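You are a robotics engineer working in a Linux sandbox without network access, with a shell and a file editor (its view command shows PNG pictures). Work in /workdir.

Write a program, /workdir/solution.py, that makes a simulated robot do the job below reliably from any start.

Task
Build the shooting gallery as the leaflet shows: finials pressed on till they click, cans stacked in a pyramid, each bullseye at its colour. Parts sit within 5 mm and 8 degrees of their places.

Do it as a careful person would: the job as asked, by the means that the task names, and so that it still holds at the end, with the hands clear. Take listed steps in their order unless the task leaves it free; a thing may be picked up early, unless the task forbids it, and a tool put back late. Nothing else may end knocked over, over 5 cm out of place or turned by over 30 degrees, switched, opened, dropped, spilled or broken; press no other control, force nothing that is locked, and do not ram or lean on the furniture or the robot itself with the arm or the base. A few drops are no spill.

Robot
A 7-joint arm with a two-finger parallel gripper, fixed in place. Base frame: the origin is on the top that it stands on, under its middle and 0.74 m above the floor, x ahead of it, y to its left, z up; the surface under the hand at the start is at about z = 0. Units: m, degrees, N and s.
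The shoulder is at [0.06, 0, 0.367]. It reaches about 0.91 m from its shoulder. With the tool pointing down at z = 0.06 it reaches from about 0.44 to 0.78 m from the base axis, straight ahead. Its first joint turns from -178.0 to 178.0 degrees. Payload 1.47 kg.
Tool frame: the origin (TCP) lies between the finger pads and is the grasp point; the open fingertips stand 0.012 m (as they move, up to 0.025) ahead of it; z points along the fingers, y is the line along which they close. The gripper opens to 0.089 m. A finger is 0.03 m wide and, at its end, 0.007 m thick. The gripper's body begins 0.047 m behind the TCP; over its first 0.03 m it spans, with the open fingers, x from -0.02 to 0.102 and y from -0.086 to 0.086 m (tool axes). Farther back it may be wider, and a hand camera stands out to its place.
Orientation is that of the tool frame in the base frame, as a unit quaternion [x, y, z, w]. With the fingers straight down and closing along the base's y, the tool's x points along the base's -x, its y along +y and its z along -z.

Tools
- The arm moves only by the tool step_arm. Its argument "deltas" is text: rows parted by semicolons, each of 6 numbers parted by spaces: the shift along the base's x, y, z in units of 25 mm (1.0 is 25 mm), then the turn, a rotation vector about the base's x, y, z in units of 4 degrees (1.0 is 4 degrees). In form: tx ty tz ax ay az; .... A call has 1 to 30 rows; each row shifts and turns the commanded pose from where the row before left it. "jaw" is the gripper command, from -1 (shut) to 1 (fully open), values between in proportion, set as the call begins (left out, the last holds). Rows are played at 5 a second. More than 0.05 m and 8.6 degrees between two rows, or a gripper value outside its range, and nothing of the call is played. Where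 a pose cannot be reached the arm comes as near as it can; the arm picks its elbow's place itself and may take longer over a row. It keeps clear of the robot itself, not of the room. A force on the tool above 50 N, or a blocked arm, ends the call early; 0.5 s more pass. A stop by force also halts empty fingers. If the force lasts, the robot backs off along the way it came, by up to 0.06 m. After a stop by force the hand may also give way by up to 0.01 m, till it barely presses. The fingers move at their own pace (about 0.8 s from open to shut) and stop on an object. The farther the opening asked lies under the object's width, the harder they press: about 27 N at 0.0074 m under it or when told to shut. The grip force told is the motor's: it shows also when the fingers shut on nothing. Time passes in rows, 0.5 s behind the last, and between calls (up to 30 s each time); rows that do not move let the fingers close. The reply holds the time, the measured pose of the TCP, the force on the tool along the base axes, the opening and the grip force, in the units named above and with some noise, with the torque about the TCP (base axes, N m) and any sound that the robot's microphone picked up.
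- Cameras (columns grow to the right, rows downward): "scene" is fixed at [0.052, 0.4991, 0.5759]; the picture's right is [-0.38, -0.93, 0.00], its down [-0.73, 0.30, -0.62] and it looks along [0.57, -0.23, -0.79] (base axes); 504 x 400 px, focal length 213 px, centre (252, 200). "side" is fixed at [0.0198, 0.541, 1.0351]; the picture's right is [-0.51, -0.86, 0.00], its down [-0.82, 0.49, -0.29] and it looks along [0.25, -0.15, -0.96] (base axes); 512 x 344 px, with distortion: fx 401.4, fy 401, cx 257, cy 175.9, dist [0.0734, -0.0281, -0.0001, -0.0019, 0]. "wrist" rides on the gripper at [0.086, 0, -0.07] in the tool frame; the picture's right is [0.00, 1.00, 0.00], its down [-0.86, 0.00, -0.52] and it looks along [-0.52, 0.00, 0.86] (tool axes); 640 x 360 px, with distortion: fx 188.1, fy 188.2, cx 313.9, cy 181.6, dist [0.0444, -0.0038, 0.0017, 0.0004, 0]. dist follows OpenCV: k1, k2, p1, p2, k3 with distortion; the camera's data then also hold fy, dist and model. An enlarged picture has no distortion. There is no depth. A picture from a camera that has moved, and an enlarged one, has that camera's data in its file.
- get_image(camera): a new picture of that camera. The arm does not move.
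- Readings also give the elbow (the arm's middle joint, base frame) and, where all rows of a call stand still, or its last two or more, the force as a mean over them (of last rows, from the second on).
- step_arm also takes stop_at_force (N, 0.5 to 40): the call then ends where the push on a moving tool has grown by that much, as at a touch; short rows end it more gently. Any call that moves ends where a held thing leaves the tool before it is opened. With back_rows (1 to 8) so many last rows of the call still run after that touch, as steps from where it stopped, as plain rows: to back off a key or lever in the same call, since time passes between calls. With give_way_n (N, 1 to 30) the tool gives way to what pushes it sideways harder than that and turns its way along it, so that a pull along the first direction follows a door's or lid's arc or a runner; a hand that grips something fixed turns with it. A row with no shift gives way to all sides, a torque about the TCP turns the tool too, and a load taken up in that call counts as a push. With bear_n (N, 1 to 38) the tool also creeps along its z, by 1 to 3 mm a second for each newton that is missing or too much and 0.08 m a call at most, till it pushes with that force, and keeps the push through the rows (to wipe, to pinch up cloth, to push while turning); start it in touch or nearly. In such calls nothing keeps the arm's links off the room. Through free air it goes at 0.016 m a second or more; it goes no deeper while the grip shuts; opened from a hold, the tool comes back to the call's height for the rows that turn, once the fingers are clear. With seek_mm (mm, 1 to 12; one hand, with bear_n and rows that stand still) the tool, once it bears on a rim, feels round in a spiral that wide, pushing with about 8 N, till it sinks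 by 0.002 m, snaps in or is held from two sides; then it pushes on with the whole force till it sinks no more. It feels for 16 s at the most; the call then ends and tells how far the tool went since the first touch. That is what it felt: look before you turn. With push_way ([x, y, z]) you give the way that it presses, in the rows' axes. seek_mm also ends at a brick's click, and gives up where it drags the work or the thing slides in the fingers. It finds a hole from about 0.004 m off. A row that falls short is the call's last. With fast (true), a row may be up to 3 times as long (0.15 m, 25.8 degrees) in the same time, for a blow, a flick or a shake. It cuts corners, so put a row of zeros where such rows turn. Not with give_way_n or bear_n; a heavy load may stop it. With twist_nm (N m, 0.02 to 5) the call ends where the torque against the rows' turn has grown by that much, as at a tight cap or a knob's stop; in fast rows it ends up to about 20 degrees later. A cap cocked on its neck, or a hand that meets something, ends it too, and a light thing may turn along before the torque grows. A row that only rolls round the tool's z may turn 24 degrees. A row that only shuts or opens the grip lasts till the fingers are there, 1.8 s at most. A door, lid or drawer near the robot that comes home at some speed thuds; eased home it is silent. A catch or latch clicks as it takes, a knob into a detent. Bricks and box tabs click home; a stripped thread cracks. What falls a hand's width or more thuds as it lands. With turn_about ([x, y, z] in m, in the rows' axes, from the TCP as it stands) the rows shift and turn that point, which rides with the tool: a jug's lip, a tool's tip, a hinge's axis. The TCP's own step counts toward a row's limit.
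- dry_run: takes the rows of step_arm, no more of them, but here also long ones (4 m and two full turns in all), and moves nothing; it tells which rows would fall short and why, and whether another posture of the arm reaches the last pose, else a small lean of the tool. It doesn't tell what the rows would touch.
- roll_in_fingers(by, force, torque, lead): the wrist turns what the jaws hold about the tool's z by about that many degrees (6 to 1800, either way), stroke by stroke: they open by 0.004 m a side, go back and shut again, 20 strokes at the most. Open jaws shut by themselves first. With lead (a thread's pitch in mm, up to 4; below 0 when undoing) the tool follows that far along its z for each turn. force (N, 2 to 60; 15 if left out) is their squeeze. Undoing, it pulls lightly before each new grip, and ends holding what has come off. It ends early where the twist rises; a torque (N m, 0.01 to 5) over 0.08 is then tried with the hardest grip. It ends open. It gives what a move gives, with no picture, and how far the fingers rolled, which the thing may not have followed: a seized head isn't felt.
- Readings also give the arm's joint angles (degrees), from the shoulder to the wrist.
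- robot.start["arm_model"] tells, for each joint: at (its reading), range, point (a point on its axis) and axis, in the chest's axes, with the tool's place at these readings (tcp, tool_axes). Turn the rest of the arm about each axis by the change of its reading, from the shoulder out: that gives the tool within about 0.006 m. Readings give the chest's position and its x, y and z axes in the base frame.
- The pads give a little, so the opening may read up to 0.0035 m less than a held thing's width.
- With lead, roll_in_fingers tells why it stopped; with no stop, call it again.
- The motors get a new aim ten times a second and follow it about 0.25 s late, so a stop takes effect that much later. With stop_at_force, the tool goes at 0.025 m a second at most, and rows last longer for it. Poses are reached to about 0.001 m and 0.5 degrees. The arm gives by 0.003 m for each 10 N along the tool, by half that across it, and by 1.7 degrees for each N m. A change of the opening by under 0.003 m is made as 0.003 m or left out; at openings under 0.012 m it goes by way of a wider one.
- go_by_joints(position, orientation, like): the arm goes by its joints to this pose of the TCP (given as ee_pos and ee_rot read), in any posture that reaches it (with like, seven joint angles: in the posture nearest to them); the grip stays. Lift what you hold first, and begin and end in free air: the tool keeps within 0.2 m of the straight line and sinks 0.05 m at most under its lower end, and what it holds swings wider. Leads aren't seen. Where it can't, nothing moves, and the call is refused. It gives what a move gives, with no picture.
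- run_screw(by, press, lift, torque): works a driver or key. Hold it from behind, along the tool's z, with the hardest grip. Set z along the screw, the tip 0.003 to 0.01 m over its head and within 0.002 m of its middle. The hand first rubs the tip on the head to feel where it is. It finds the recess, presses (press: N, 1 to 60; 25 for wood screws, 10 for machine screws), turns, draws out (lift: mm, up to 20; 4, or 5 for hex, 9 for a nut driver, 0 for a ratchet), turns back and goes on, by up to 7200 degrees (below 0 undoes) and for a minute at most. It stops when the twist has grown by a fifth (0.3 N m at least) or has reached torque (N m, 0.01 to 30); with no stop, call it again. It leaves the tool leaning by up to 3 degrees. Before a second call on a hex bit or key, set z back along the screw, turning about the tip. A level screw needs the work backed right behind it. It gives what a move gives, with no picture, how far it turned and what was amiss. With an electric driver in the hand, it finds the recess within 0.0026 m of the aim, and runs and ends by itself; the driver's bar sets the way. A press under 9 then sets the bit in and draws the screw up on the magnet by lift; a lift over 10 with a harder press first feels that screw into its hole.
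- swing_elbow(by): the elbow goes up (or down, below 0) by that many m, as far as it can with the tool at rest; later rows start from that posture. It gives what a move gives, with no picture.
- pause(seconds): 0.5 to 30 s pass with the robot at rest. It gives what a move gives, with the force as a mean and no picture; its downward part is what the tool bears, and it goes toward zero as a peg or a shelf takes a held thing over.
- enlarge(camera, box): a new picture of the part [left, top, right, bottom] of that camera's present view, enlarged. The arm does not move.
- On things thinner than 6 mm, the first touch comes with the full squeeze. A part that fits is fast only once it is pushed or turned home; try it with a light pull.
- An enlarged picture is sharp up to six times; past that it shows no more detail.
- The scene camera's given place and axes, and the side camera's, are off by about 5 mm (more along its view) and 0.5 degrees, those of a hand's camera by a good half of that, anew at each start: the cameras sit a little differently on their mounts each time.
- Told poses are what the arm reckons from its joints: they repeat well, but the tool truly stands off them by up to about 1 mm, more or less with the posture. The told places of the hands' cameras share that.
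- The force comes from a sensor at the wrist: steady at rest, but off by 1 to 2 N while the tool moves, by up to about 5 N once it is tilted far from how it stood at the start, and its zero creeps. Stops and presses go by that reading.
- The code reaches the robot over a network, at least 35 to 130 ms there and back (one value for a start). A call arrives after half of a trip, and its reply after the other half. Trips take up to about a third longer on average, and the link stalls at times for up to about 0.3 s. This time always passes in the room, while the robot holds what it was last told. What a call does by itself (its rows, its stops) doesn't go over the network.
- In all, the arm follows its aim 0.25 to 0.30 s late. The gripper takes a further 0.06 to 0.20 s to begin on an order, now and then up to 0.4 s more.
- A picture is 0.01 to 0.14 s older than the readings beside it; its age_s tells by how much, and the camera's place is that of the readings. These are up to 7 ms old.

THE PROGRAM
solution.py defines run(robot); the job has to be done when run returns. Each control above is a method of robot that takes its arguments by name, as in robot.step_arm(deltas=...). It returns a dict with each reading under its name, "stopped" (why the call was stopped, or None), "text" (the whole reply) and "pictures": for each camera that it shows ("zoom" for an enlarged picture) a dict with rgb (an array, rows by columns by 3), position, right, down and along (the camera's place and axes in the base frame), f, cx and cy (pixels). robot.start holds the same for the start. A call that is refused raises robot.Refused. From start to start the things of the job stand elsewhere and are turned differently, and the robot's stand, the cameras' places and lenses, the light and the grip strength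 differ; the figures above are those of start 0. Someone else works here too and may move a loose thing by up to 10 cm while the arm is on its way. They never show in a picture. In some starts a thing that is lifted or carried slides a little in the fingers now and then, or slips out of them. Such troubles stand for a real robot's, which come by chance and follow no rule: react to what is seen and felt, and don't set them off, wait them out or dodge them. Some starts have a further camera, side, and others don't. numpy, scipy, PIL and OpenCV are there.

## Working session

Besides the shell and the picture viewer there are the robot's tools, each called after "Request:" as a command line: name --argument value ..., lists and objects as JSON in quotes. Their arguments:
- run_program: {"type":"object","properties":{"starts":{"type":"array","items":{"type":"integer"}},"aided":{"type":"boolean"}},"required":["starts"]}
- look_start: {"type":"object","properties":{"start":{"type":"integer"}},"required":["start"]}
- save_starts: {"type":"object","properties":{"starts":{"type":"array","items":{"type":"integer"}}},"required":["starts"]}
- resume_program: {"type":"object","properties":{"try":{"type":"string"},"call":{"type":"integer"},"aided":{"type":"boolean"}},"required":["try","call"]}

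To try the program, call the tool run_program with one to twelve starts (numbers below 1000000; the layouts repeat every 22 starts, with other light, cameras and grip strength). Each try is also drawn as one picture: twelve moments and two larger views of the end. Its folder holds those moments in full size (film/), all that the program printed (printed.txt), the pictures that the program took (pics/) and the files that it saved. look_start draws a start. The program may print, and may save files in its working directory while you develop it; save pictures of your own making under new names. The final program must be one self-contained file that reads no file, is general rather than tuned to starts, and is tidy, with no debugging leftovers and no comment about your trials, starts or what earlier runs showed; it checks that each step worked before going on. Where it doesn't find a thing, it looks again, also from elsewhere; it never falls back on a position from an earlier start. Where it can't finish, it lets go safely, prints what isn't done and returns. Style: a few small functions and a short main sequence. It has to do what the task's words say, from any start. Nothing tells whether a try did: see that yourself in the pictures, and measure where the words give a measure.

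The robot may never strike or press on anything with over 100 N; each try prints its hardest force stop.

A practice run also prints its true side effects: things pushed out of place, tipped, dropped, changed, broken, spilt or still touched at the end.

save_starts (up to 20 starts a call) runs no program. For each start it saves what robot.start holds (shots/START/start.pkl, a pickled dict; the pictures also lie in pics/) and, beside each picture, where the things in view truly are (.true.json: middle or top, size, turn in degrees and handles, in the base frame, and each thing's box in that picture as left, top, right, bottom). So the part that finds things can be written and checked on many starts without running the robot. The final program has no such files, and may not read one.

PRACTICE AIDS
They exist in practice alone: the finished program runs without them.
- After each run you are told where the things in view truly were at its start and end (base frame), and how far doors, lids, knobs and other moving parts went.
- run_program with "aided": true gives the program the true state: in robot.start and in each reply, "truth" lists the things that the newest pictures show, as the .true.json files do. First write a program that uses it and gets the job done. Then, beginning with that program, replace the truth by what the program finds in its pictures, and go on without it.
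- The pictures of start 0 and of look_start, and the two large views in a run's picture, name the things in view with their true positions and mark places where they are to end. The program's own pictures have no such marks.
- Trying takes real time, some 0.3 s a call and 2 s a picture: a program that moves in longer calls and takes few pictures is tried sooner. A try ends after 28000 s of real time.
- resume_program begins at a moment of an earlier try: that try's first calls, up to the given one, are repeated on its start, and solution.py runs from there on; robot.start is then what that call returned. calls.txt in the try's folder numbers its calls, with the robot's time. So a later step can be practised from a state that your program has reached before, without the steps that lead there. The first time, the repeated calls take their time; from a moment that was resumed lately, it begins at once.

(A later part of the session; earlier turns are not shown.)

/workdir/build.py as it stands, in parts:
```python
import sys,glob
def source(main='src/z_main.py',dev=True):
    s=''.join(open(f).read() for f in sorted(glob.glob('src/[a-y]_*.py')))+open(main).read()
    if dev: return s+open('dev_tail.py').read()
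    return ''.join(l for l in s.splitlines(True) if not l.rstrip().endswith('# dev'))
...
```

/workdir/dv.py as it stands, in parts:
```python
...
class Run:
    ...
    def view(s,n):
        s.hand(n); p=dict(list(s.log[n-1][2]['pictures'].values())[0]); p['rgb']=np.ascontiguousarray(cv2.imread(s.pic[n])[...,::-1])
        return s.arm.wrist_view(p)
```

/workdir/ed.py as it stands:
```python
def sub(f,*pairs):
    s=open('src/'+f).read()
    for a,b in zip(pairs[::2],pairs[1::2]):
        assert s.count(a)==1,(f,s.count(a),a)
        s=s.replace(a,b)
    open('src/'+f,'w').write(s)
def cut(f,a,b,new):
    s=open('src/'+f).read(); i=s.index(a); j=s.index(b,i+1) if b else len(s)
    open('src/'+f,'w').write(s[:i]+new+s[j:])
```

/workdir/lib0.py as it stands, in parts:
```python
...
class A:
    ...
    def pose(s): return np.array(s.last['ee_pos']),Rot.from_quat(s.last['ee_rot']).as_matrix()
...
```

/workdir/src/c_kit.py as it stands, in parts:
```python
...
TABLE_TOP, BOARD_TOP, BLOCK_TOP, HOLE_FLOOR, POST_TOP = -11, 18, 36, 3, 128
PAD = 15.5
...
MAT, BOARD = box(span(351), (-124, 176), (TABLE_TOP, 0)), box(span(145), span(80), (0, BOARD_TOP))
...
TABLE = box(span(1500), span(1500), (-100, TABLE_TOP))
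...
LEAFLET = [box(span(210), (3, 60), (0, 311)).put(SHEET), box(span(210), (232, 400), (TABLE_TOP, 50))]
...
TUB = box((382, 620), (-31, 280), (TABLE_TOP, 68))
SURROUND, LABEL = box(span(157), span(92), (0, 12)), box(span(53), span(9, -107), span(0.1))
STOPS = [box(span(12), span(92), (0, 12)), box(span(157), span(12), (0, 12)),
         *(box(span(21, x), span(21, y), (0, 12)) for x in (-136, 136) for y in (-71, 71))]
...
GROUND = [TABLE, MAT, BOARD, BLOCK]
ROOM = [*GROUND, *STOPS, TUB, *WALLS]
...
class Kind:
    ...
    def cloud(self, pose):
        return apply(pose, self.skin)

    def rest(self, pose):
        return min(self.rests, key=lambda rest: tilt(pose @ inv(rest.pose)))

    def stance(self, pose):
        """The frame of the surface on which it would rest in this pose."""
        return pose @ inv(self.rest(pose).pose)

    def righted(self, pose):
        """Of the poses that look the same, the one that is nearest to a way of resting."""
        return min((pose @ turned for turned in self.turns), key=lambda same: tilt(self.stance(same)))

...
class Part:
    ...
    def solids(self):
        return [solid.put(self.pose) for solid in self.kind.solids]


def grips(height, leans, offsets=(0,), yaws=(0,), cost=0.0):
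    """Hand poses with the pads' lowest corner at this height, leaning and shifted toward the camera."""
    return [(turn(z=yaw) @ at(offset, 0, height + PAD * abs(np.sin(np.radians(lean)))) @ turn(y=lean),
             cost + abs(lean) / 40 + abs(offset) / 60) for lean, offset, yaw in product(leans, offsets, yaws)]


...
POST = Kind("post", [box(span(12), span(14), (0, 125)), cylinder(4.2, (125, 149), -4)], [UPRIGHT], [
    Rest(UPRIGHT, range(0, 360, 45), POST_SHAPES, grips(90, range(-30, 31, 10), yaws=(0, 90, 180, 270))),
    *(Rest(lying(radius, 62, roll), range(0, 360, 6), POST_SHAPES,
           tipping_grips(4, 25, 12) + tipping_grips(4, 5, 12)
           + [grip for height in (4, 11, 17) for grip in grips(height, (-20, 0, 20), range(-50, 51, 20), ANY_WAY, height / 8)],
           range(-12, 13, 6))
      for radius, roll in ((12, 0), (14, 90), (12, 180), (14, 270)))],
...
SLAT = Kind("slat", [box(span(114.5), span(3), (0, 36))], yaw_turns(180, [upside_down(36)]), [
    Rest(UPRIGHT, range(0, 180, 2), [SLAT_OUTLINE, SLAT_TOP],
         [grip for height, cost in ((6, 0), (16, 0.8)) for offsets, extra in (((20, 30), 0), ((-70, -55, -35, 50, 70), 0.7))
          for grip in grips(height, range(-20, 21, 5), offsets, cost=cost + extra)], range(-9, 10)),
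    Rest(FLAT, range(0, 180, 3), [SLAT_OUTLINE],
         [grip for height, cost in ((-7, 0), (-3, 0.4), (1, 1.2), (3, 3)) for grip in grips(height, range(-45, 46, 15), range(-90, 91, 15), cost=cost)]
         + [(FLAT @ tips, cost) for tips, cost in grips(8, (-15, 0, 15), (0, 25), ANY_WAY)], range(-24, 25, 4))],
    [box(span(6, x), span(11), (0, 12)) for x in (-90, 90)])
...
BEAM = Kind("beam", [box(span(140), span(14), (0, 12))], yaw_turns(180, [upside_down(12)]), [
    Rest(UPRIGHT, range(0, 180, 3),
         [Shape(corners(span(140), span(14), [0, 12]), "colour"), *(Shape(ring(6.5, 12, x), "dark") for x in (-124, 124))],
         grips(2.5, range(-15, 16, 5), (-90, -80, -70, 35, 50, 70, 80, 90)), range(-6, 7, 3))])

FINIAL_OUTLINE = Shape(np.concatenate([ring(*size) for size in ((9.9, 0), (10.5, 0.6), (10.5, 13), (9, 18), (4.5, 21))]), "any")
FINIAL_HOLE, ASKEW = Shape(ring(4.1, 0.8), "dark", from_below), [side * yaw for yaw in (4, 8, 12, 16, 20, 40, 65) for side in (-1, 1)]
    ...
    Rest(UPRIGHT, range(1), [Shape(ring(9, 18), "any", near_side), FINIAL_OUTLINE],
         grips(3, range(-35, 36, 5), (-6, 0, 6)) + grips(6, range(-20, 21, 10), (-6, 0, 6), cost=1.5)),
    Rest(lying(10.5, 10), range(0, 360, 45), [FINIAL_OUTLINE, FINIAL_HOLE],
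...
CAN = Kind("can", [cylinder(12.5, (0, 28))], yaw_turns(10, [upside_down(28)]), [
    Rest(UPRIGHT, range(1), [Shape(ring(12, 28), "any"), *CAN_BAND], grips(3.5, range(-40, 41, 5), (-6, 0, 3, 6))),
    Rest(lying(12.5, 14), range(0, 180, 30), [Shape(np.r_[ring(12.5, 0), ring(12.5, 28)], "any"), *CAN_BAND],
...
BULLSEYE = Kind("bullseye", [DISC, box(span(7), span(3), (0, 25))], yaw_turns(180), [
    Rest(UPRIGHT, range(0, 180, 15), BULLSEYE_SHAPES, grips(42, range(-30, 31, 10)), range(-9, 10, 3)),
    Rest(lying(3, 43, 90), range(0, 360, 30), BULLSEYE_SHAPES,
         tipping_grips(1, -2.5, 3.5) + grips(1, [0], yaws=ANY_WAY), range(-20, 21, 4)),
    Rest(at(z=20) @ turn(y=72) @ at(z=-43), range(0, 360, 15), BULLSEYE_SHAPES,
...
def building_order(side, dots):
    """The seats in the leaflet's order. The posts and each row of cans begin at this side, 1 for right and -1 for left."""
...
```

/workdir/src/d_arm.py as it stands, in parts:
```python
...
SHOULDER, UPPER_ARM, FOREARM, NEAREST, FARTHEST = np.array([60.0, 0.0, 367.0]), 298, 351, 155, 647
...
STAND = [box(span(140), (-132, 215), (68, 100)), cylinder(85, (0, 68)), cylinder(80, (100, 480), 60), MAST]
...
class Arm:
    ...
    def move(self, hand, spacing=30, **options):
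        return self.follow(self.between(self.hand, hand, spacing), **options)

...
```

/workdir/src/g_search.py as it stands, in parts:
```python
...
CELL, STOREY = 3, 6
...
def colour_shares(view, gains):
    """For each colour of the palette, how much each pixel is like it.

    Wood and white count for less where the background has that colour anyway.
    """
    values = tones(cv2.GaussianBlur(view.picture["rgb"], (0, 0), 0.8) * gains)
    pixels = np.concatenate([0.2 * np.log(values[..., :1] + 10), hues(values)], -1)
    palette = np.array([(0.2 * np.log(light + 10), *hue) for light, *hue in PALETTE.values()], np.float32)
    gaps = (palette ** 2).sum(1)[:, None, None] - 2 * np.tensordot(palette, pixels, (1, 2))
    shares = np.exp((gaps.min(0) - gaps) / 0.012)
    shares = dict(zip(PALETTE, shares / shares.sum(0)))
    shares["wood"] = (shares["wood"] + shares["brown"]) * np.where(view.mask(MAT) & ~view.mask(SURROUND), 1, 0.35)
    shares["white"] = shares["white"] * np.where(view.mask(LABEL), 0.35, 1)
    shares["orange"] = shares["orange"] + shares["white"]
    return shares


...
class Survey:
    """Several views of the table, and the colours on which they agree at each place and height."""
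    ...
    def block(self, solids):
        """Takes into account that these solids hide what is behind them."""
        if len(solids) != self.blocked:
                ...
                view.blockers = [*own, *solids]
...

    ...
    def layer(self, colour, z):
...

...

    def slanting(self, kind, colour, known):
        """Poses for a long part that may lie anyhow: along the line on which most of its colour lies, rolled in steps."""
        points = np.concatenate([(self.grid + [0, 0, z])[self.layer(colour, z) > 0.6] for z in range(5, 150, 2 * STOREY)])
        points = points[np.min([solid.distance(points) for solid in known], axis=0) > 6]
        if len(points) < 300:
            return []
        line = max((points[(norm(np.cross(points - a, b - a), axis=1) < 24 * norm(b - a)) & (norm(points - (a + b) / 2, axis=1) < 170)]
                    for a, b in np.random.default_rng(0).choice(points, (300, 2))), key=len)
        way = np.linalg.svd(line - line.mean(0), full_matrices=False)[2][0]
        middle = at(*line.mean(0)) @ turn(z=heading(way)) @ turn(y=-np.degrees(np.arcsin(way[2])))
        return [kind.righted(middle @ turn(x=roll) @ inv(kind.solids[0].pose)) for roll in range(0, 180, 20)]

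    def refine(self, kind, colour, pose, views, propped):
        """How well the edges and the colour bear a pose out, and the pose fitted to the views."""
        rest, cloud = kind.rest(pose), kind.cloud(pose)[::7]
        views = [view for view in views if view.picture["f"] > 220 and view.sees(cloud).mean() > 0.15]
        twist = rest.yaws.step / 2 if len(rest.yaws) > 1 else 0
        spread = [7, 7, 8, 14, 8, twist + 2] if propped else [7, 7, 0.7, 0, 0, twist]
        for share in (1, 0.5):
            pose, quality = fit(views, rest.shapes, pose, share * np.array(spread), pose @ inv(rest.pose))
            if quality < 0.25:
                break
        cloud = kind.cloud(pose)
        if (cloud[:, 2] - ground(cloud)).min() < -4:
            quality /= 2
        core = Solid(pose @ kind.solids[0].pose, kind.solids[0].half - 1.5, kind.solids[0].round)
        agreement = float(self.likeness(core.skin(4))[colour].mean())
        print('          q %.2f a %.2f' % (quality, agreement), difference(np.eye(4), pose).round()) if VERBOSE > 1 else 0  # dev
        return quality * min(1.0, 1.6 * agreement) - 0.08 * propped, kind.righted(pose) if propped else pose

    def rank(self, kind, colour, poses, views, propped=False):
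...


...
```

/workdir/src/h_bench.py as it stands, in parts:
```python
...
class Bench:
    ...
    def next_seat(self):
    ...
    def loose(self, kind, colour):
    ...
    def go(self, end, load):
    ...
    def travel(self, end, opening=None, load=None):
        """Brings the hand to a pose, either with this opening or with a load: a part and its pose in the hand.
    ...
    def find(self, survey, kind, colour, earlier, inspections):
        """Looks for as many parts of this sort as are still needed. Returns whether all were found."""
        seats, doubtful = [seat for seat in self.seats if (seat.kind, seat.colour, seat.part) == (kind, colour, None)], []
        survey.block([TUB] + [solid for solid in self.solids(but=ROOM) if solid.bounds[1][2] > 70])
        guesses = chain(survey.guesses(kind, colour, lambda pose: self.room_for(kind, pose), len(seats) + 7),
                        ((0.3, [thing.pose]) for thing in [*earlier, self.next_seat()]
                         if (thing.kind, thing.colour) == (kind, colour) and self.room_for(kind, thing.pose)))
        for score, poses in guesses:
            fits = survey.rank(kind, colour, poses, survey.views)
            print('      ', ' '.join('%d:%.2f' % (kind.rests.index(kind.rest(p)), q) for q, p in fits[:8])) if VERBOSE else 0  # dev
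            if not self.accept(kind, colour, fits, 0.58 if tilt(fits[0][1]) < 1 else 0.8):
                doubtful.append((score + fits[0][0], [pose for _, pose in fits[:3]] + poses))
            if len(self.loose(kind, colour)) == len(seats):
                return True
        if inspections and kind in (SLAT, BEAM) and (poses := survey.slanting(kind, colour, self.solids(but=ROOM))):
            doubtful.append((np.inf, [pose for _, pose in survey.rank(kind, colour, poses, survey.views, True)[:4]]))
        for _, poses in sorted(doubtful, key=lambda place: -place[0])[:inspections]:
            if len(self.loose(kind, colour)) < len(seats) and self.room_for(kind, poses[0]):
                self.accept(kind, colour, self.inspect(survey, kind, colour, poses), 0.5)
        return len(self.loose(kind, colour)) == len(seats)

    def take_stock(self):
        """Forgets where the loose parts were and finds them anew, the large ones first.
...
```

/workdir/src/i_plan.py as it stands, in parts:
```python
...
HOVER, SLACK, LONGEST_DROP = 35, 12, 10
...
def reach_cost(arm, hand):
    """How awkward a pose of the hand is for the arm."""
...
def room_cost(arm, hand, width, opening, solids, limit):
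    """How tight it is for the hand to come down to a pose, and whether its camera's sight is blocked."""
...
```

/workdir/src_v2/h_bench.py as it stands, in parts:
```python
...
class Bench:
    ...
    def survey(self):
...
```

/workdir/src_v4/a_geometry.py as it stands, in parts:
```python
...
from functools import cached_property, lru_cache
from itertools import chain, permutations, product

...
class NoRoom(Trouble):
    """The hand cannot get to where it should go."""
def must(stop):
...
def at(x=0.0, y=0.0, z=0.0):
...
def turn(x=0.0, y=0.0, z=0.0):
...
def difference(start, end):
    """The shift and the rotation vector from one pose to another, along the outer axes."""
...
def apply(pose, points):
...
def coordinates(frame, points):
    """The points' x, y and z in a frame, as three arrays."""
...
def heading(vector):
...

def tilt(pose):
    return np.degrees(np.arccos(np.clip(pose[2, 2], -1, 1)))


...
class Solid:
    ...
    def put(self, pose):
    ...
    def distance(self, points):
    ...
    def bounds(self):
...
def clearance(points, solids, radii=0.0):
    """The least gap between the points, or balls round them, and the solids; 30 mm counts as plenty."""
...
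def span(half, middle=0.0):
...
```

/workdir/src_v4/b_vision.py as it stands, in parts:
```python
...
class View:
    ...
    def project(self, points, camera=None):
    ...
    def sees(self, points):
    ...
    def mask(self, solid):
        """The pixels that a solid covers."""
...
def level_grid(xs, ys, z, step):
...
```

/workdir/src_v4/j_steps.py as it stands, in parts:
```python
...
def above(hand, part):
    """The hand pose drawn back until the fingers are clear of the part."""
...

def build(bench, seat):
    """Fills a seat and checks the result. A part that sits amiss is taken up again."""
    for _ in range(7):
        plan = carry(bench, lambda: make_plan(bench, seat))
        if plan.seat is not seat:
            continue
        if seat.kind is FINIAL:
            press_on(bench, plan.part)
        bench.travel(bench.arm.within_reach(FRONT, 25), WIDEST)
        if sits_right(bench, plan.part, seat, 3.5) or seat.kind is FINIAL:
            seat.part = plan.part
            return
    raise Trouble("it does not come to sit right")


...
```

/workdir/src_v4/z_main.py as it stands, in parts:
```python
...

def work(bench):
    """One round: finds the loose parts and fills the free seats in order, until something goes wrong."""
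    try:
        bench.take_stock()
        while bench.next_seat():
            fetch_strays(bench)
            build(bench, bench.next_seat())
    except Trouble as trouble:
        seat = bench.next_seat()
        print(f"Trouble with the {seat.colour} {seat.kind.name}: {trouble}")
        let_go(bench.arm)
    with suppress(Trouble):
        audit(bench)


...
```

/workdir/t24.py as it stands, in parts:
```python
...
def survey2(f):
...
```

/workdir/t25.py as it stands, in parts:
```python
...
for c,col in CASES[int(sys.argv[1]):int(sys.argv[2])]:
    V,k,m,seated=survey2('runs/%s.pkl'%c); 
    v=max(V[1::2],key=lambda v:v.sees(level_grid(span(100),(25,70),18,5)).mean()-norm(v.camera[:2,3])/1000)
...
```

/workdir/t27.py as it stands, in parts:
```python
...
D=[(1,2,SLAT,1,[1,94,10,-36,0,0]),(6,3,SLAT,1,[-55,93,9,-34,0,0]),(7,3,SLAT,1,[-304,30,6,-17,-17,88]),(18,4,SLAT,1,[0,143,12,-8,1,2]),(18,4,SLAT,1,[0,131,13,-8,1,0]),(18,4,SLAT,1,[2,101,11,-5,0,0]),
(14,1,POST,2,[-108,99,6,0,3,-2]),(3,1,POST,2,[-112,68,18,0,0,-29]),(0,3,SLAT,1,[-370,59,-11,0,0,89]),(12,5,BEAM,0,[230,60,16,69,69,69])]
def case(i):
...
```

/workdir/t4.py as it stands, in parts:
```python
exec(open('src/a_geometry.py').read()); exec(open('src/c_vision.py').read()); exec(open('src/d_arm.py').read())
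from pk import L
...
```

View /workdir/v/a.png

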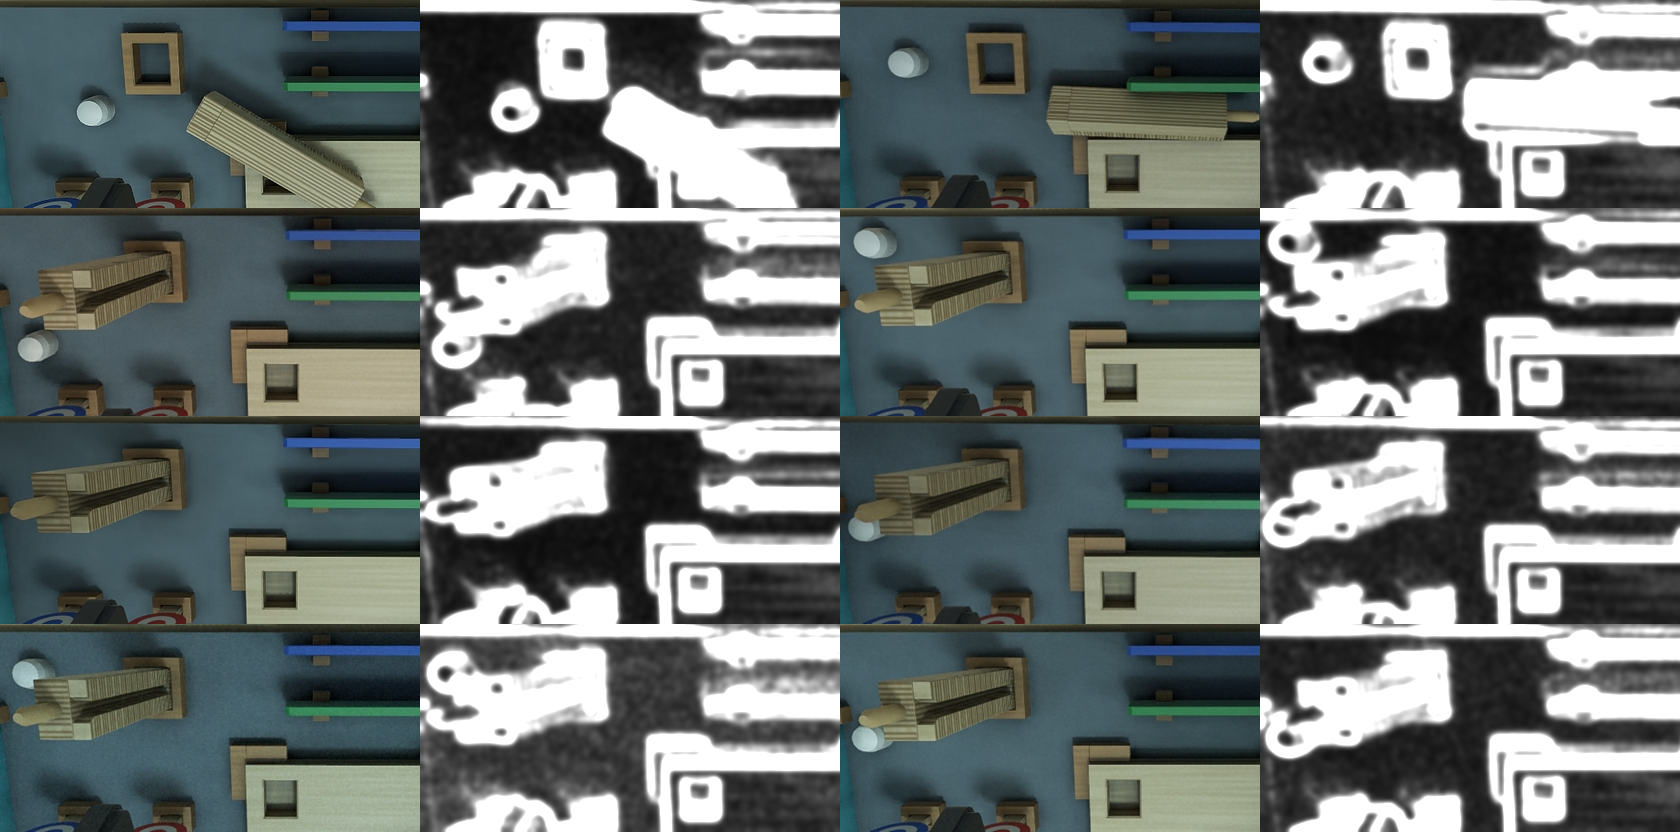

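```bash
cd /workdir && python3 - <<'E'
from ed import *
sub('g_search.py','''    Wood and white count for less where the background has that colour anyway.
''','''    Wood and white count for less where the background has that colour anyway, but a post's coarse grain tells it apart.
''','''    shares["wood"] = (shares["wood"] + shares["brown"]) * np.where(view.mask(MAT) & ~view.mask(SURROUND), 1, 0.35)
''','''    light = cv2.GaussianBlur(values[..., 0], (0, 0), 2)
    grain = np.clip(cv2.GaussianBlur(np.abs(values[..., 0] - light), (0, 0), 3) / (light + 10) / 0.035, 0.3, 1)
    shares["wood"] = (shares["wood"] + shares["brown"]) * np.where(view.mask(MAT) & ~view.mask(SURROUND), 1, grain)
''')
cut('g_search.py','    def slanting','    def refine','''    def slanting(self, kind, colour, known):
        """Poses for a long part that may lie anyhow: along the line on which most of its colour lies, rolled in steps."""
        body, level = kind.solids[0], kind.rests[-1].pose
        points = np.concatenate([(self.grid + [0, 0, z])[self.layer(colour, z) > 0.6] for z in range(5, 150, 2 * STOREY)])
        points = points[np.min([solid.distance(points) for solid in known], axis=0) > 4]
        if len(points) < 300:
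            return []
        line = max((points[(norm(np.cross(points - a, b - a), axis=1) < 22 * norm(b - a))
                           & (norm(points - (a + b) / 2, axis=1) < body.half.max() + 25)]
                    for a, b in np.random.default_rng(0).choice(points, (1000, 2))), key=len)
        way = long_axis(line)
        middle = at(*line.mean(0)) @ turn(z=heading(way)) @ turn(y=-np.degrees(np.arcsin(way[2])))
        return [kind.righted(middle @ turn(z=yaw) @ turn(x=roll) @ at(*-(level @ body.pose)[:3, 3]) @ level)
                for yaw in ANY_WAY for roll in range(0, 360, 30)]

''')
sub('a_geometry.py','''def tilt(pose):''','''def long_axis(points):
    return np.linalg.svd(points - points.mean(0), full_matrices=False)[2][0]


def tilt(pose):''')
sub('h_bench.py','kind in (SLAT, BEAM) and (poses := survey.slanting(kind, colour, self.solids(but=ROOM)))','kind in LONG and (poses := survey.slanting(kind, colour, self.solids(but=[TABLE, MAT])))')
sub('c_kit.py','''FINIAL_OUTLINE = ''','''LONG = (POST, SLAT, BEAM)

FINIAL_OUTLINE = ''')
E
cat > t30.py <<'E'
from t28 import *
import dv,builtins
print=builtins.print
def gains(V):
    v=max(V[1::2],key=lambda v:v.sees(level_grid(span(100),(25,70),18,5)).mean()-norm(v.camera[:2,3])/1000)
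    points = level_grid(span(100), (25, 70), BOARD_TOP, 5).reshape(-1, 3); cc,rr=np.rint(v.project(points[v.sees(points)])).astype(int).T
    return np.array([180,170,125])/np.median(v.picture['rgb'][rr,cc],axis=0)
for a in sys.argv[1:]:
    c,kn,col=a.split(':'); kind=globals()[kn]
    f=sorted(glob.glob('runs/%s/s0*.pkl'%c))[0] if '/' not in c else 'runs/%s.pkl'%c
    V,k,m,seated=survey2(f); seats=building_order(1 if apply(inv(k),SHOULDER)[0]>0 else -1,['red']*4); known=[s.put(p) for i,p in seated for s in seats[i].kind.solids]+[s.put(inv(k)) for s in STAND]
    t=time.time(); S=Survey(V,gains(V)); S.block([TUB]+[s for s in known+LEAFLET if s.bounds[1][2]>70])
    ps=S.slanting(kind,col,known+LEAFLET+ROOM[2:]); print(f,(ps[0]@kind.solids[0].pose)[:3,3].round(),long_axis(kind.cloud(ps[0])).round(2))
    fits=S.rank(kind,col,ps,S.views,True); print('t',time.time()-t)
    for q,p in fits[:4]: print('   q %.2f'%q,kind.rests.index(kind.rest(p)),difference(np.eye(4),kind.stance(p)).round())
E
(python3 t30.py 023_start3:POST:wood 023_start14:POST:wood 023_start12:BEAM:red 023_start1:SLAT:green > v/t7a.txt 2>&1 & python3 t30.py 023_start16/$(basename $(ls runs/023_start16/s0*.pkl | tail -1) .pkl):SLAT:blue 019_start5/s0347:SLAT:teal 019_start0/s0288:SLAT:teal 019_start15/s0231:SLAT:teal > v/t7b.txt 2>&1; wait); cat v/t7a.txt v/t7b.txt
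```

```text
runs/023_start3/s0225.pkl [-104.   62.   44.] [-0.84  0.52  0.16]
t 21.00866436958313
   q 0.63 3 [-111.   68.   18.   -2.   -6.  148.]
   q 0.60 1 [-111.   67.   18.    0.   -0.  149.]
   q 0.57 1 [-111.   67.   17.    0.    1.  -32.]
   q 0.56 2 [-107.   61.   37.    9.   34.  145.]
runs/023_start14/s0172.pkl [-142.   84.   27.] [-0.65  0.73 -0.21]
t 12.442219734191895
   q 0.11 4 [-157.   85.   15.  -24.   -4.  -54.]
   q 0.08 3 [-155.   86.   18.  -23.   -3.  -55.]
   q 0.05 3 [-149.   80.   21.   -3.   39.  124.]
   q 0.04 1 [-145.   94.    8.  -45.  -29.  124.]
runs/023_start12/s0356.pkl [236.  69.  19.] [-0.   -1.    0.03]
t 15.909376621246338
   q 0.81 0 [230.  61.  15.  69.  69.  69.]
   q 0.81 0 [230.  61.  15.  69.  69.  69.]
   q 0.81 0 [230.  61.  15. -69.  69. -70.]
   q 0.81 0 [230.  61.  15. -69.  69. -70.]
runs/023_start1/s0308.pkl [-0. 97. 22.] [1.   0.01 0.08]
t 15.057350158691406
   q 0.79 1 [  1.  94.   8. -36.  -0.  -0.]
   q 0.79 1 [  1.  94.   8. -36.  -0.  -0.]
   q 0.79 1 [  1.  94.   8. -36.  -0.  -0.]
   q 0.79 1 [  1.  94.   8. -36.  -0.  -0.]
runs/023_start16/s0860.pkl [ -4. 197.  20.] [0.99 0.03 0.11]
t 16.557231187820435
   q 0.90 0 [ -0. 189.  -9. -31.  -0.   1.]
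   q 0.90 0 [ -0. 189.  -9. -31.  -0.   1.]
   q 0.90 0 [ -0. 189.  -9. -31.  -0.   1.]
   q 0.90 0 [ -0. 189.  -9. -31.  -0.   1.]
runs/019_start5/s0347.pkl [-29.  83.  47.] [-0.72 -0.6   0.34]
t 11.526914596557617
   q 0.72 1 [-34.  78.  43. -27.  12.  43.]
   q 0.72 1 [-34.  78.  43. -27.  12.  43.]
   q 0.65 1 [-34.  78.  41. -27.  11.  43.]
   q 0.65 1 [-34.  78.  41. -27.  11.  43.]
runs/019_start0/s0288.pkl [-367.   52.    9.] [-0.05 -1.   -0.07]
t 12.551201343536377
   q 0.37 1 [-370.   59.   -9.    9.  -10.  -91.]
   q 0.37 1 [-370.   59.   -9.  -10.   -9.   89.]
   q 0.37 1 [-370.   59.   -9.  -10.   -9.   89.]
   q 0.37 1 [-370.   59.   -9.  -10.   -9.   89.]
runs/019_start15/s0231.pkl [-153.  -13.   27.] [-0.94  0.31 -0.13]
t 14.447535514831543
   q 0.78 1 [-152.  -15.   19.   -4.   -4.  -19.]
   q 0.78 1 [-152.  -15.   19.   -4.   -4.  -19.]
   q 0.73 1 [-151.  -14.   19.   -7.   -5.  161.]
   q 0.73 1 [-151.  -14.   19.   -7.   -5.  161.]
```

```bash
cd /workdir && python3 - <<'E'
from ed import *
sub('a_geometry.py','from itertools import chain, permutations, product','from itertools import chain, permutations, product, takewhile')
sub('c_kit.py','''def grips(height, leans, offsets=(0,), yaws=(0,), cost=0.0):
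    """Hand poses with the pads' lowest corner at this height, leaning and shifted toward the camera."""
    return [(turn(z=yaw) @ at(offset, 0, height + PAD * abs(np.sin(np.radians(lean)))) @ turn(y=lean),
             cost + abs(lean) / 40 + abs(offset) / 60) for lean, offset, yaw in product(leans, offsets, yaws)]
''','''def grips(heights, leans, offsets=(0,), yaws=(0,), cost=0.0):
    """Hand poses that lean and are shifted toward the camera. The heights of the pads' lowest corner each have a cost."""
    return [(turn(z=yaw) @ at(offset, 0, height + PAD * abs(np.sin(np.radians(lean)))) @ turn(y=lean),
             cost + heights[height] + abs(lean) / 40 + abs(offset) / 60)
            for height, lean, offset, yaw in product(heights, leans, offsets, yaws)]
''','grips(90, range','grips({90: 0}, range',
'''           + [grip for height in (4, 11, 17) for grip in grips(height, (-20, 0, 20), range(-50, 51, 20), ANY_WAY, height / 8)],
           range(-12, 13, 6))''','''           + grips({4: 0.5, 11: 1.4, 17: 2.1}, (-20, 0, 20), range(-50, 51, 20), ANY_WAY), range(-12, 13, 6))''',
'''         [grip for height, cost in ((6, 0), (16, 0.8)) for offsets, extra in (((20, 30), 0), ((-70, -55, -35, 50, 70), 0.7))
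          for grip in grips(height, range(-20, 21, 5), offsets, cost=cost + extra)], range(-9, 10)),''',
'''         grips({6: 0, 16: 0.8}, range(-20, 21, 5), (20, 30))
         + grips({6: 0.7, 16: 1.5, 25: 4}, range(-20, 21, 5), (-70, -55, -35, 50, 70)), range(-9, 10)),''',
'''         [grip for height, cost in ((-7, 0), (-3, 0.4), (1, 1.2), (3, 3)) for grip in grips(height, range(-45, 46, 15), range(-90, 91, 15), cost=cost)]
''','''         grips({-7: 0, -3: 0.4, 1: 1.2, 3: 3}, range(-45, 46, 15), range(-90, 91, 15))
''','grips(8, (-15, 0, 15), (0, 25), ANY_WAY)','grips({8: 0}, (-15, 0, 15), (0, 25), ANY_WAY)',
'''grips(2.5, range(-15, 16, 5), (-90, -80, -70, 35, 50, 70, 80, 90)), range(-6, 7, 3))''','''grips({-4: 0, 2.5: 0.1, 6: 3}, range(-25, 26, 5), (-90, -80, -70, 35, 50, 70, 80, 90)), range(-18, 19, 3))''',
'''grips(3, range(-35, 36, 5), (-6, 0, 6)) + grips(6, range(-20, 21, 10), (-6, 0, 6), cost=1.5))''','''grips({3: 0}, range(-35, 36, 5), (-6, 0, 6)) + grips({6: 1.5}, range(-20, 21, 10), (-6, 0, 6)))''',
'grips(3.5, range','grips({3.5: 0}, range','grips(42, range','grips({42: 0}, range','grips(1, [0], yaws','grips({1: 0}, [0], yaws',
'''yaws=(0,), cost=0.0):
    """Hand poses that lean and''','''yaws=(0,)):
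    """Hand poses that lean and''','cost + heights[height]','heights[height]')
s=open('src/i_plan.py').read().rstrip('\n')+'''


def shove_plan(bench, part):
    """The hand's first and last pose as it pushes a long part lengthwise while there is room, or tips the beam off its side."""
    arm, cloud, across = bench.arm, part.kind.cloud(part.pose), part.kind is BEAM and tilt(part.pose) > 60
    solids, tall, options = bench.solids(part), bench.solids(part, but=GROUND + STOPS + bench.holders), []
    for yaw in ANY_WAY:
        frame = turn(z=heading(long_axis(cloud)) + yaw + 90 * across)
        x, y, z = coordinates(frame, cloud)
        rear = frame @ at(x.min() - 18, y[x < x.min() + 4].mean(), z[x < x.min() + 4].max())
        free = list(takewhile(lambda run: clearance(cloud + run * frame[:3, 0], tall) > -2, range(10, 40 if across else 200, 20)))
        for tips, cost in grips({-12: 0, -8: 0.5, -4.5: 2}, range(-45, 46, 15), (-7, 0, 7), (90, 270)):
            hands = [rear @ at(20 * step) @ tips for step in range(max(len(free), 2) + 1)]
            costs = list(takewhile(np.isfinite, (reach_cost(arm, hand) + room_cost(arm, hand, 0, 0, solids, 14) for hand in hands)))
            if len(costs) > 2:
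                options.append((cost + max(costs) - min(len(free), len(costs) - 1), hands[0], hands[len(costs) - 1]))
    if not options:
        raise NoRoom("there is no way to push it clear")
    return min(options, key=lambda option: option[0])[1:]
'''+'\n\n'
open('src/i_plan.py','w').write(s)
sub('j_steps.py','''def build(bench, seat):''','''def shove_clear(bench, seat):
    """Pushes a fallen post, slat or beam out of a place where the jaws do not get hold of it, and finds it anew."""
    for part in bench.loose(seat.kind, seat.colour):
        if part.kind in LONG and tilt(part.pose) > 5 and part.pose[2, 3] < 100:
            first, last = shove_plan(bench, part)
            print('shove', first[:3, 3], last[:3, 3], heading(first[:, 0]), tilt(first))  # dev
            bench.travel(above(first, part), 1)
            bench.arm.move(first, 5, stop_at_force=5)
            bench.arm.move(at(*last[:3, 3] - first[:3, 3]) @ bench.arm.hand, 5, stop_at_force=10)
            must(bench.arm.move(at(z=HOVER) @ bench.arm.hand, 10))
            return bench.take_stock()


def build(bench, seat):''')
sub('z_main.py','''def work(bench):
    """One round: finds the loose parts and fills the free seats in order, until something goes wrong."""
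    try:
        bench.take_stock()
''','''def work(bench, stuck):
    """One round: finds the loose parts and fills the free seats in order, until something goes wrong."""
    try:
        bench.take_stock()
        if stuck:
            shove_clear(bench, bench.next_seat())
''','work(bench)\n    missing','work(bench, stuck=rounds[bench.next_seat()] in (3, 5, 7))\n    missing')
E
cat > t31.py <<'E'
from t27 import *
D.append((16,4,SLAT,0,[0,189,-10,-31,0,1]))
for i in map(int,sys.argv[1:]):
    b,seat,part=case(i); t=time.time()
    try: a,z=shove_plan(b,part); print('  ',a[:3,3].round(),z[:3,3].round(),round(heading(a[:,0])),round(tilt(a)),go(b,above(a,part),1),'%.0fs'%(time.time()-t))
    except Trouble as e: print(e)
E
(python3 t31.py 0 1 2 5 > v/t7a.txt 2>&1 & python3 t31.py 6 8 9 10 > v/t7b.txt 2>&1; wait); cat v/t7a.txt v/t7b.txt
```

```text
case 0 start 1 [1, 94, 10, -36, 0, 0]
   [133.  96.  21.] [13. 96. 21.] 90 15  1s
case 1 start 6 [-55, 93, 9, -34, 0, 0]
   [-188.   95.   20.] [12. 95. 20.] 90 15  1s
case 2 start 7 [-304, 30, 6, -17, -17, 88]
   [-296.  162.   14.] [-297.   82.   14.] 179 30  1s
case 5 start 18 [2, 101, 11, -5, 0, 0]
   [-131.   94.   18.] [69. 94. 18.] 90 15  1s
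case 6 start 14 [-108, 99, 6, 0, 3, -2]
   [-188.   95.   25.] [11. 85. 25.] 87 0  3s
case 8 start 0 [-370, 59, -11, 0, 0, 89]
there is no way to push it clear
case 9 start 12 [230, 60, 16, 69, 69, 69]
   [260.  53.  34.] [220.  53.  34.] 90 30  1s
case 10 start 16 [0, 189, -10, -31, 0, 1]
   [133. 193.  18.] [-67. 190.  18.] 91 15  1s
```

```bash
cd /workdir && ls && ls src x runs | head -100 && wc -l src/*.py
```

```text
ba.py
build.py
cal0.npy
data
dev_tail.py
dv.py
ed.py
geo.py
lg.sh
lib0.py
mont.py
ov.py
pics
pk.py
rp.py
runs
shots
solution.py
src
src_v1
src_v2
src_v3
src_v4
start0
t.py
t10.py
t11.py
t12.py
t13.py
t14.py
t15.py
t16.py
t17.py
t18.py
t19.py
t2.py
t20.py
t21.py
t22.py
t23.py
t24.py
t25.py
t26.py
t27.py
t28.py
t29.py
t3.py
t30.py
t31.py
t4.py
t5.py
t6.py
t7.py
t8.py
t9.py
top.py
tr.py
v
x
runs:
002_start1
003_start0
004_start0
005_start0
006_start0
007_start0
007_start4
007_start5
008_start11
008_start12
008_start13
008_start18
008_start7
008_start8
009_start17
009_start4
009_start7
009_start9
010_start2
011_start0
011_start4
011_start5
011_start7
011_start8
011_start9
012_start13
012_start2
012_start5
012_start7
012_start9
013_start0
013_start4
013_start5
013_start7
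013_start8
013_start9
014_start13
014_start4
014_start5
014_start8
014_start9
015_start13
015_start2
015_start4
015_start5
016_start4
017_start1
017_start13
017_start3
017_start4
017_start6
017_start8
018_start1
018_start10
018_start13
018_start14
018_start15
018_start16
018_start19
018_start4
019_start0
019_start10
019_start15
019_start2
019_start5
019_start9
020_start22
020_start23
020_start24
020_start25
020_start26
020_start27
020_start28
020_start29
021_start30
021_start31
021_start32
021_start33
021_start34
021_start35
021_start36
021_start37
022_start20
022_start21
022_start33
022_start36
022_start39
022_start40
022_start48
022_start55
023_start1
023_start12
023_start14
023_start16
023_start18
023_start3
023_start6
023_start7

  164 src/a_geometry.py
  217 src/b_vision.py
  273 src/c_kit.py
  204 src/d_arm.py
  112 src/e_setup.py
  145 src/g_search.py
  183 src/h_bench.py
  188 src/i_plan.py
  219 src/j_steps.py
   33 src/z_main.py
 1738 total
```

```bash
cd /workdir && cat src/z_main.py && cat x/drop.py && cat dev_tail.py && cat build.py
```

```text
# ---------------------------------------------------------------- the job

def work(bench, stuck):
    """One round: finds the loose parts and fills the free seats in order, until something goes wrong."""
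    try:
        bench.take_stock()
        if stuck:
            shove_clear(bench, bench.next_seat())
        while bench.next_seat():
            fetch_strays(bench)
            build(bench, bench.next_seat())
    except Trouble as trouble:
        seat = bench.next_seat()
        print(f"Trouble with the {seat.colour} {seat.kind.name}: {trouble}")
        let_go(bench.arm)
    with suppress(Trouble):
        audit(bench)


def run(robot):
    arm = Arm(robot)
    try:
        board_view = find_board(arm)
        calibrate(arm)
    except Trouble as trouble:
        print(f"Nothing was built: {trouble}")
        return
    bench, rounds = Bench(arm, board_view), Counter()
    while bench.next_seat() and rounds[bench.next_seat()] < 8:
        rounds[bench.next_seat()] += 1
        work(bench, stuck=rounds[bench.next_seat()] in (3, 5, 7))
    missing = [f"{seat.colour} {seat.kind.name}" for seat in bench.seats if not seat.part]
    print("Not done: " + ", ".join(missing) if missing else "The shooting gallery is built.")
def work(bench):
    try:
        bench.take_stock()
        while bench.next_seat():
            fetch_strays(bench)
            build(bench, bench.next_seat())
    except Trouble as trouble:
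        seat = bench.next_seat()
        print(f"Trouble with the {seat.colour} {seat.kind.name}: {trouble}")
        let_go(bench.arm)


def run(robot):
    arm = Arm(robot)
    board_view = find_board(arm)
    calibrate(arm)
    bench, rounds = Bench(arm, board_view), Counter()
    while bench.next_seat() and rounds[bench.next_seat()] < 5:
        rounds[bench.next_seat()] += 1
        work(bench)
    missing = [f"{seat.colour} {seat.kind.name}" for seat in bench.seats if not seat.part]
    print("Not done: " + ", ".join(missing) if missing else "The shooting gallery is built.")


_place, _count = place, Counter()
def place(bench, plan, held):
    arm, seat = bench.arm, plan.seat
    rnd = np.random.default_rng(int(abs(arm.mount[0, 3]) * 1e4) + 1000 * (bench.seats.index(seat) if seat in bench.seats else 0))
    if seat in bench.seats and not _count[seat] and rnd.uniform() < (0.6 if seat.kind is not BEAM else 1):
        _count[seat] += 1
        legs = bench.route(at(z=plan.drop + seat.depth + 30) @ seat.pose @ inv(held), (plan.part, held))
        poses = legs[0] + legs[1] + legs[2]
        n = int(len(poses) * rnd.uniform(0.25, 0.95))
        arm.follow(poses[:n]); arm.open_to(plan.width + 14)
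        print('Trouble: test drop', plan.part.kind.name, difference(np.eye(4), arm.hand @ held).round())
        raise Trouble('test')
    return _place(bench, plan, held)
_order = building_order
def building_order(side, dots):
    return _order(side, dots)[:6]


# ---------------------------------------------------------------- dev wrapper
import pickle as _pk, builtins as _b, traceback as _tb, time as _time
np.set_printoptions(precision=2, suppress=True, linewidth=170)
_run = run
_log = []
_file = None
def print(*a, **k):
    if _file:
        _b.print(f'[{len(_log)}]', *a, file=_file, flush=True)
        if str(a[0]).startswith(('Trouble', 'Not done', 'The shoot')): _b.print(f'[{len(_log)}]', *a)
    else: _b.print(f'[{len(_log)}]', *a)
_shots = {}
def _shot(views, shapes, pose, again=False):
    for i, v in enumerate(views):
        name = 'o%04d.jpg' % (len(_log) - len(views) + 1 + i)
        im = _shots[name] if again else v.picture['rgb'].copy()
        for m in gather([v], shapes, pose, 0.8):
            s, ok = nearest_edges(m)
            for u, a, o in zip(m.pixels, s, ok): cv2.circle(im, tuple(np.rint(u).astype(int).tolist()), 1, (0, 255, 0) if o and abs(a) < 2.5 * np.hypot(.12 * m.scale, .5) else (255, 0, 255), -1)
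        _shots[name] = im; cv2.imwrite(name, im[..., ::-1])
def _strip(r):
    r = dict(r)
    if r.get('pictures'): r['pictures'] = {c: {k: v for k, v in p.items() if k != 'rgb'} for c, p in r['pictures'].items()}
    return r
class _Rec:
    def __init__(s, robot): s.r, s.start, s.Refused = robot, robot.start, robot.Refused
    def __getattr__(s, name):
        def call(**k):
            try: r = getattr(s.r, name)(**k)
            except s.Refused as e:
                _log.append((name, k, {'refused': str(e)})); print('REFUSED', name, e); raise
            _log.append((name, k, _strip(r)))
            odd = {a: b for a, b in r.items() if a not in ('text', 'pictures', 'truth', 'elbow', 'chest position', 'chest axes', 'ee_rot', 'ee_pos', 't', 'wrist_force', 'mean force', 'torque', 'opening', 'finger_force', 'joint angles', 'every row is in reach', "joints allow a turn about the tool's z of") and b is not None}
            odd = {a: str(b)[:70] for a, b in odd.items() if not (a.startswith('stopped in') or 'it has an f' in a or a == 'taken' or 'as much as was asked' in str(b))}
            if odd: print('  !', name, odd)
            return r
        return call
def run(robot):
    global _file
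    _file = open('log.txt', 'w'); t = _time.time()
    try: _run(_Rec(robot))
    except Exception: print(_tb.format_exc()); _b.print(_tb.format_exc()[-600:])
    finally:
        _pk.dump((robot.start, _log), open('calls.pkl', 'wb'))
        _b.print('calls', len(_log), 'pictures', sum(bool(r.get('pictures')) for _, _, r in _log), 'real s', round(_time.time() - t))
import sys,glob
def source(main='src/z_main.py',dev=True):
    s=''.join(open(f).read() for f in sorted(glob.glob('src/[a-y]_*.py')))+open(main).read()
    if dev: return s+open('dev_tail.py').read()
    return ''.join(l for l in s.splitlines(True) if not l.rstrip().endswith('# dev'))
if __name__=='__main__':
    a=sys.argv[1:]
    s=source(dev=False) if a==['final'] else source(*a)
    compile(s,'solution.py','exec'); open('solution.py','w').write(s); print(len(s.splitlines()),'lines')
```

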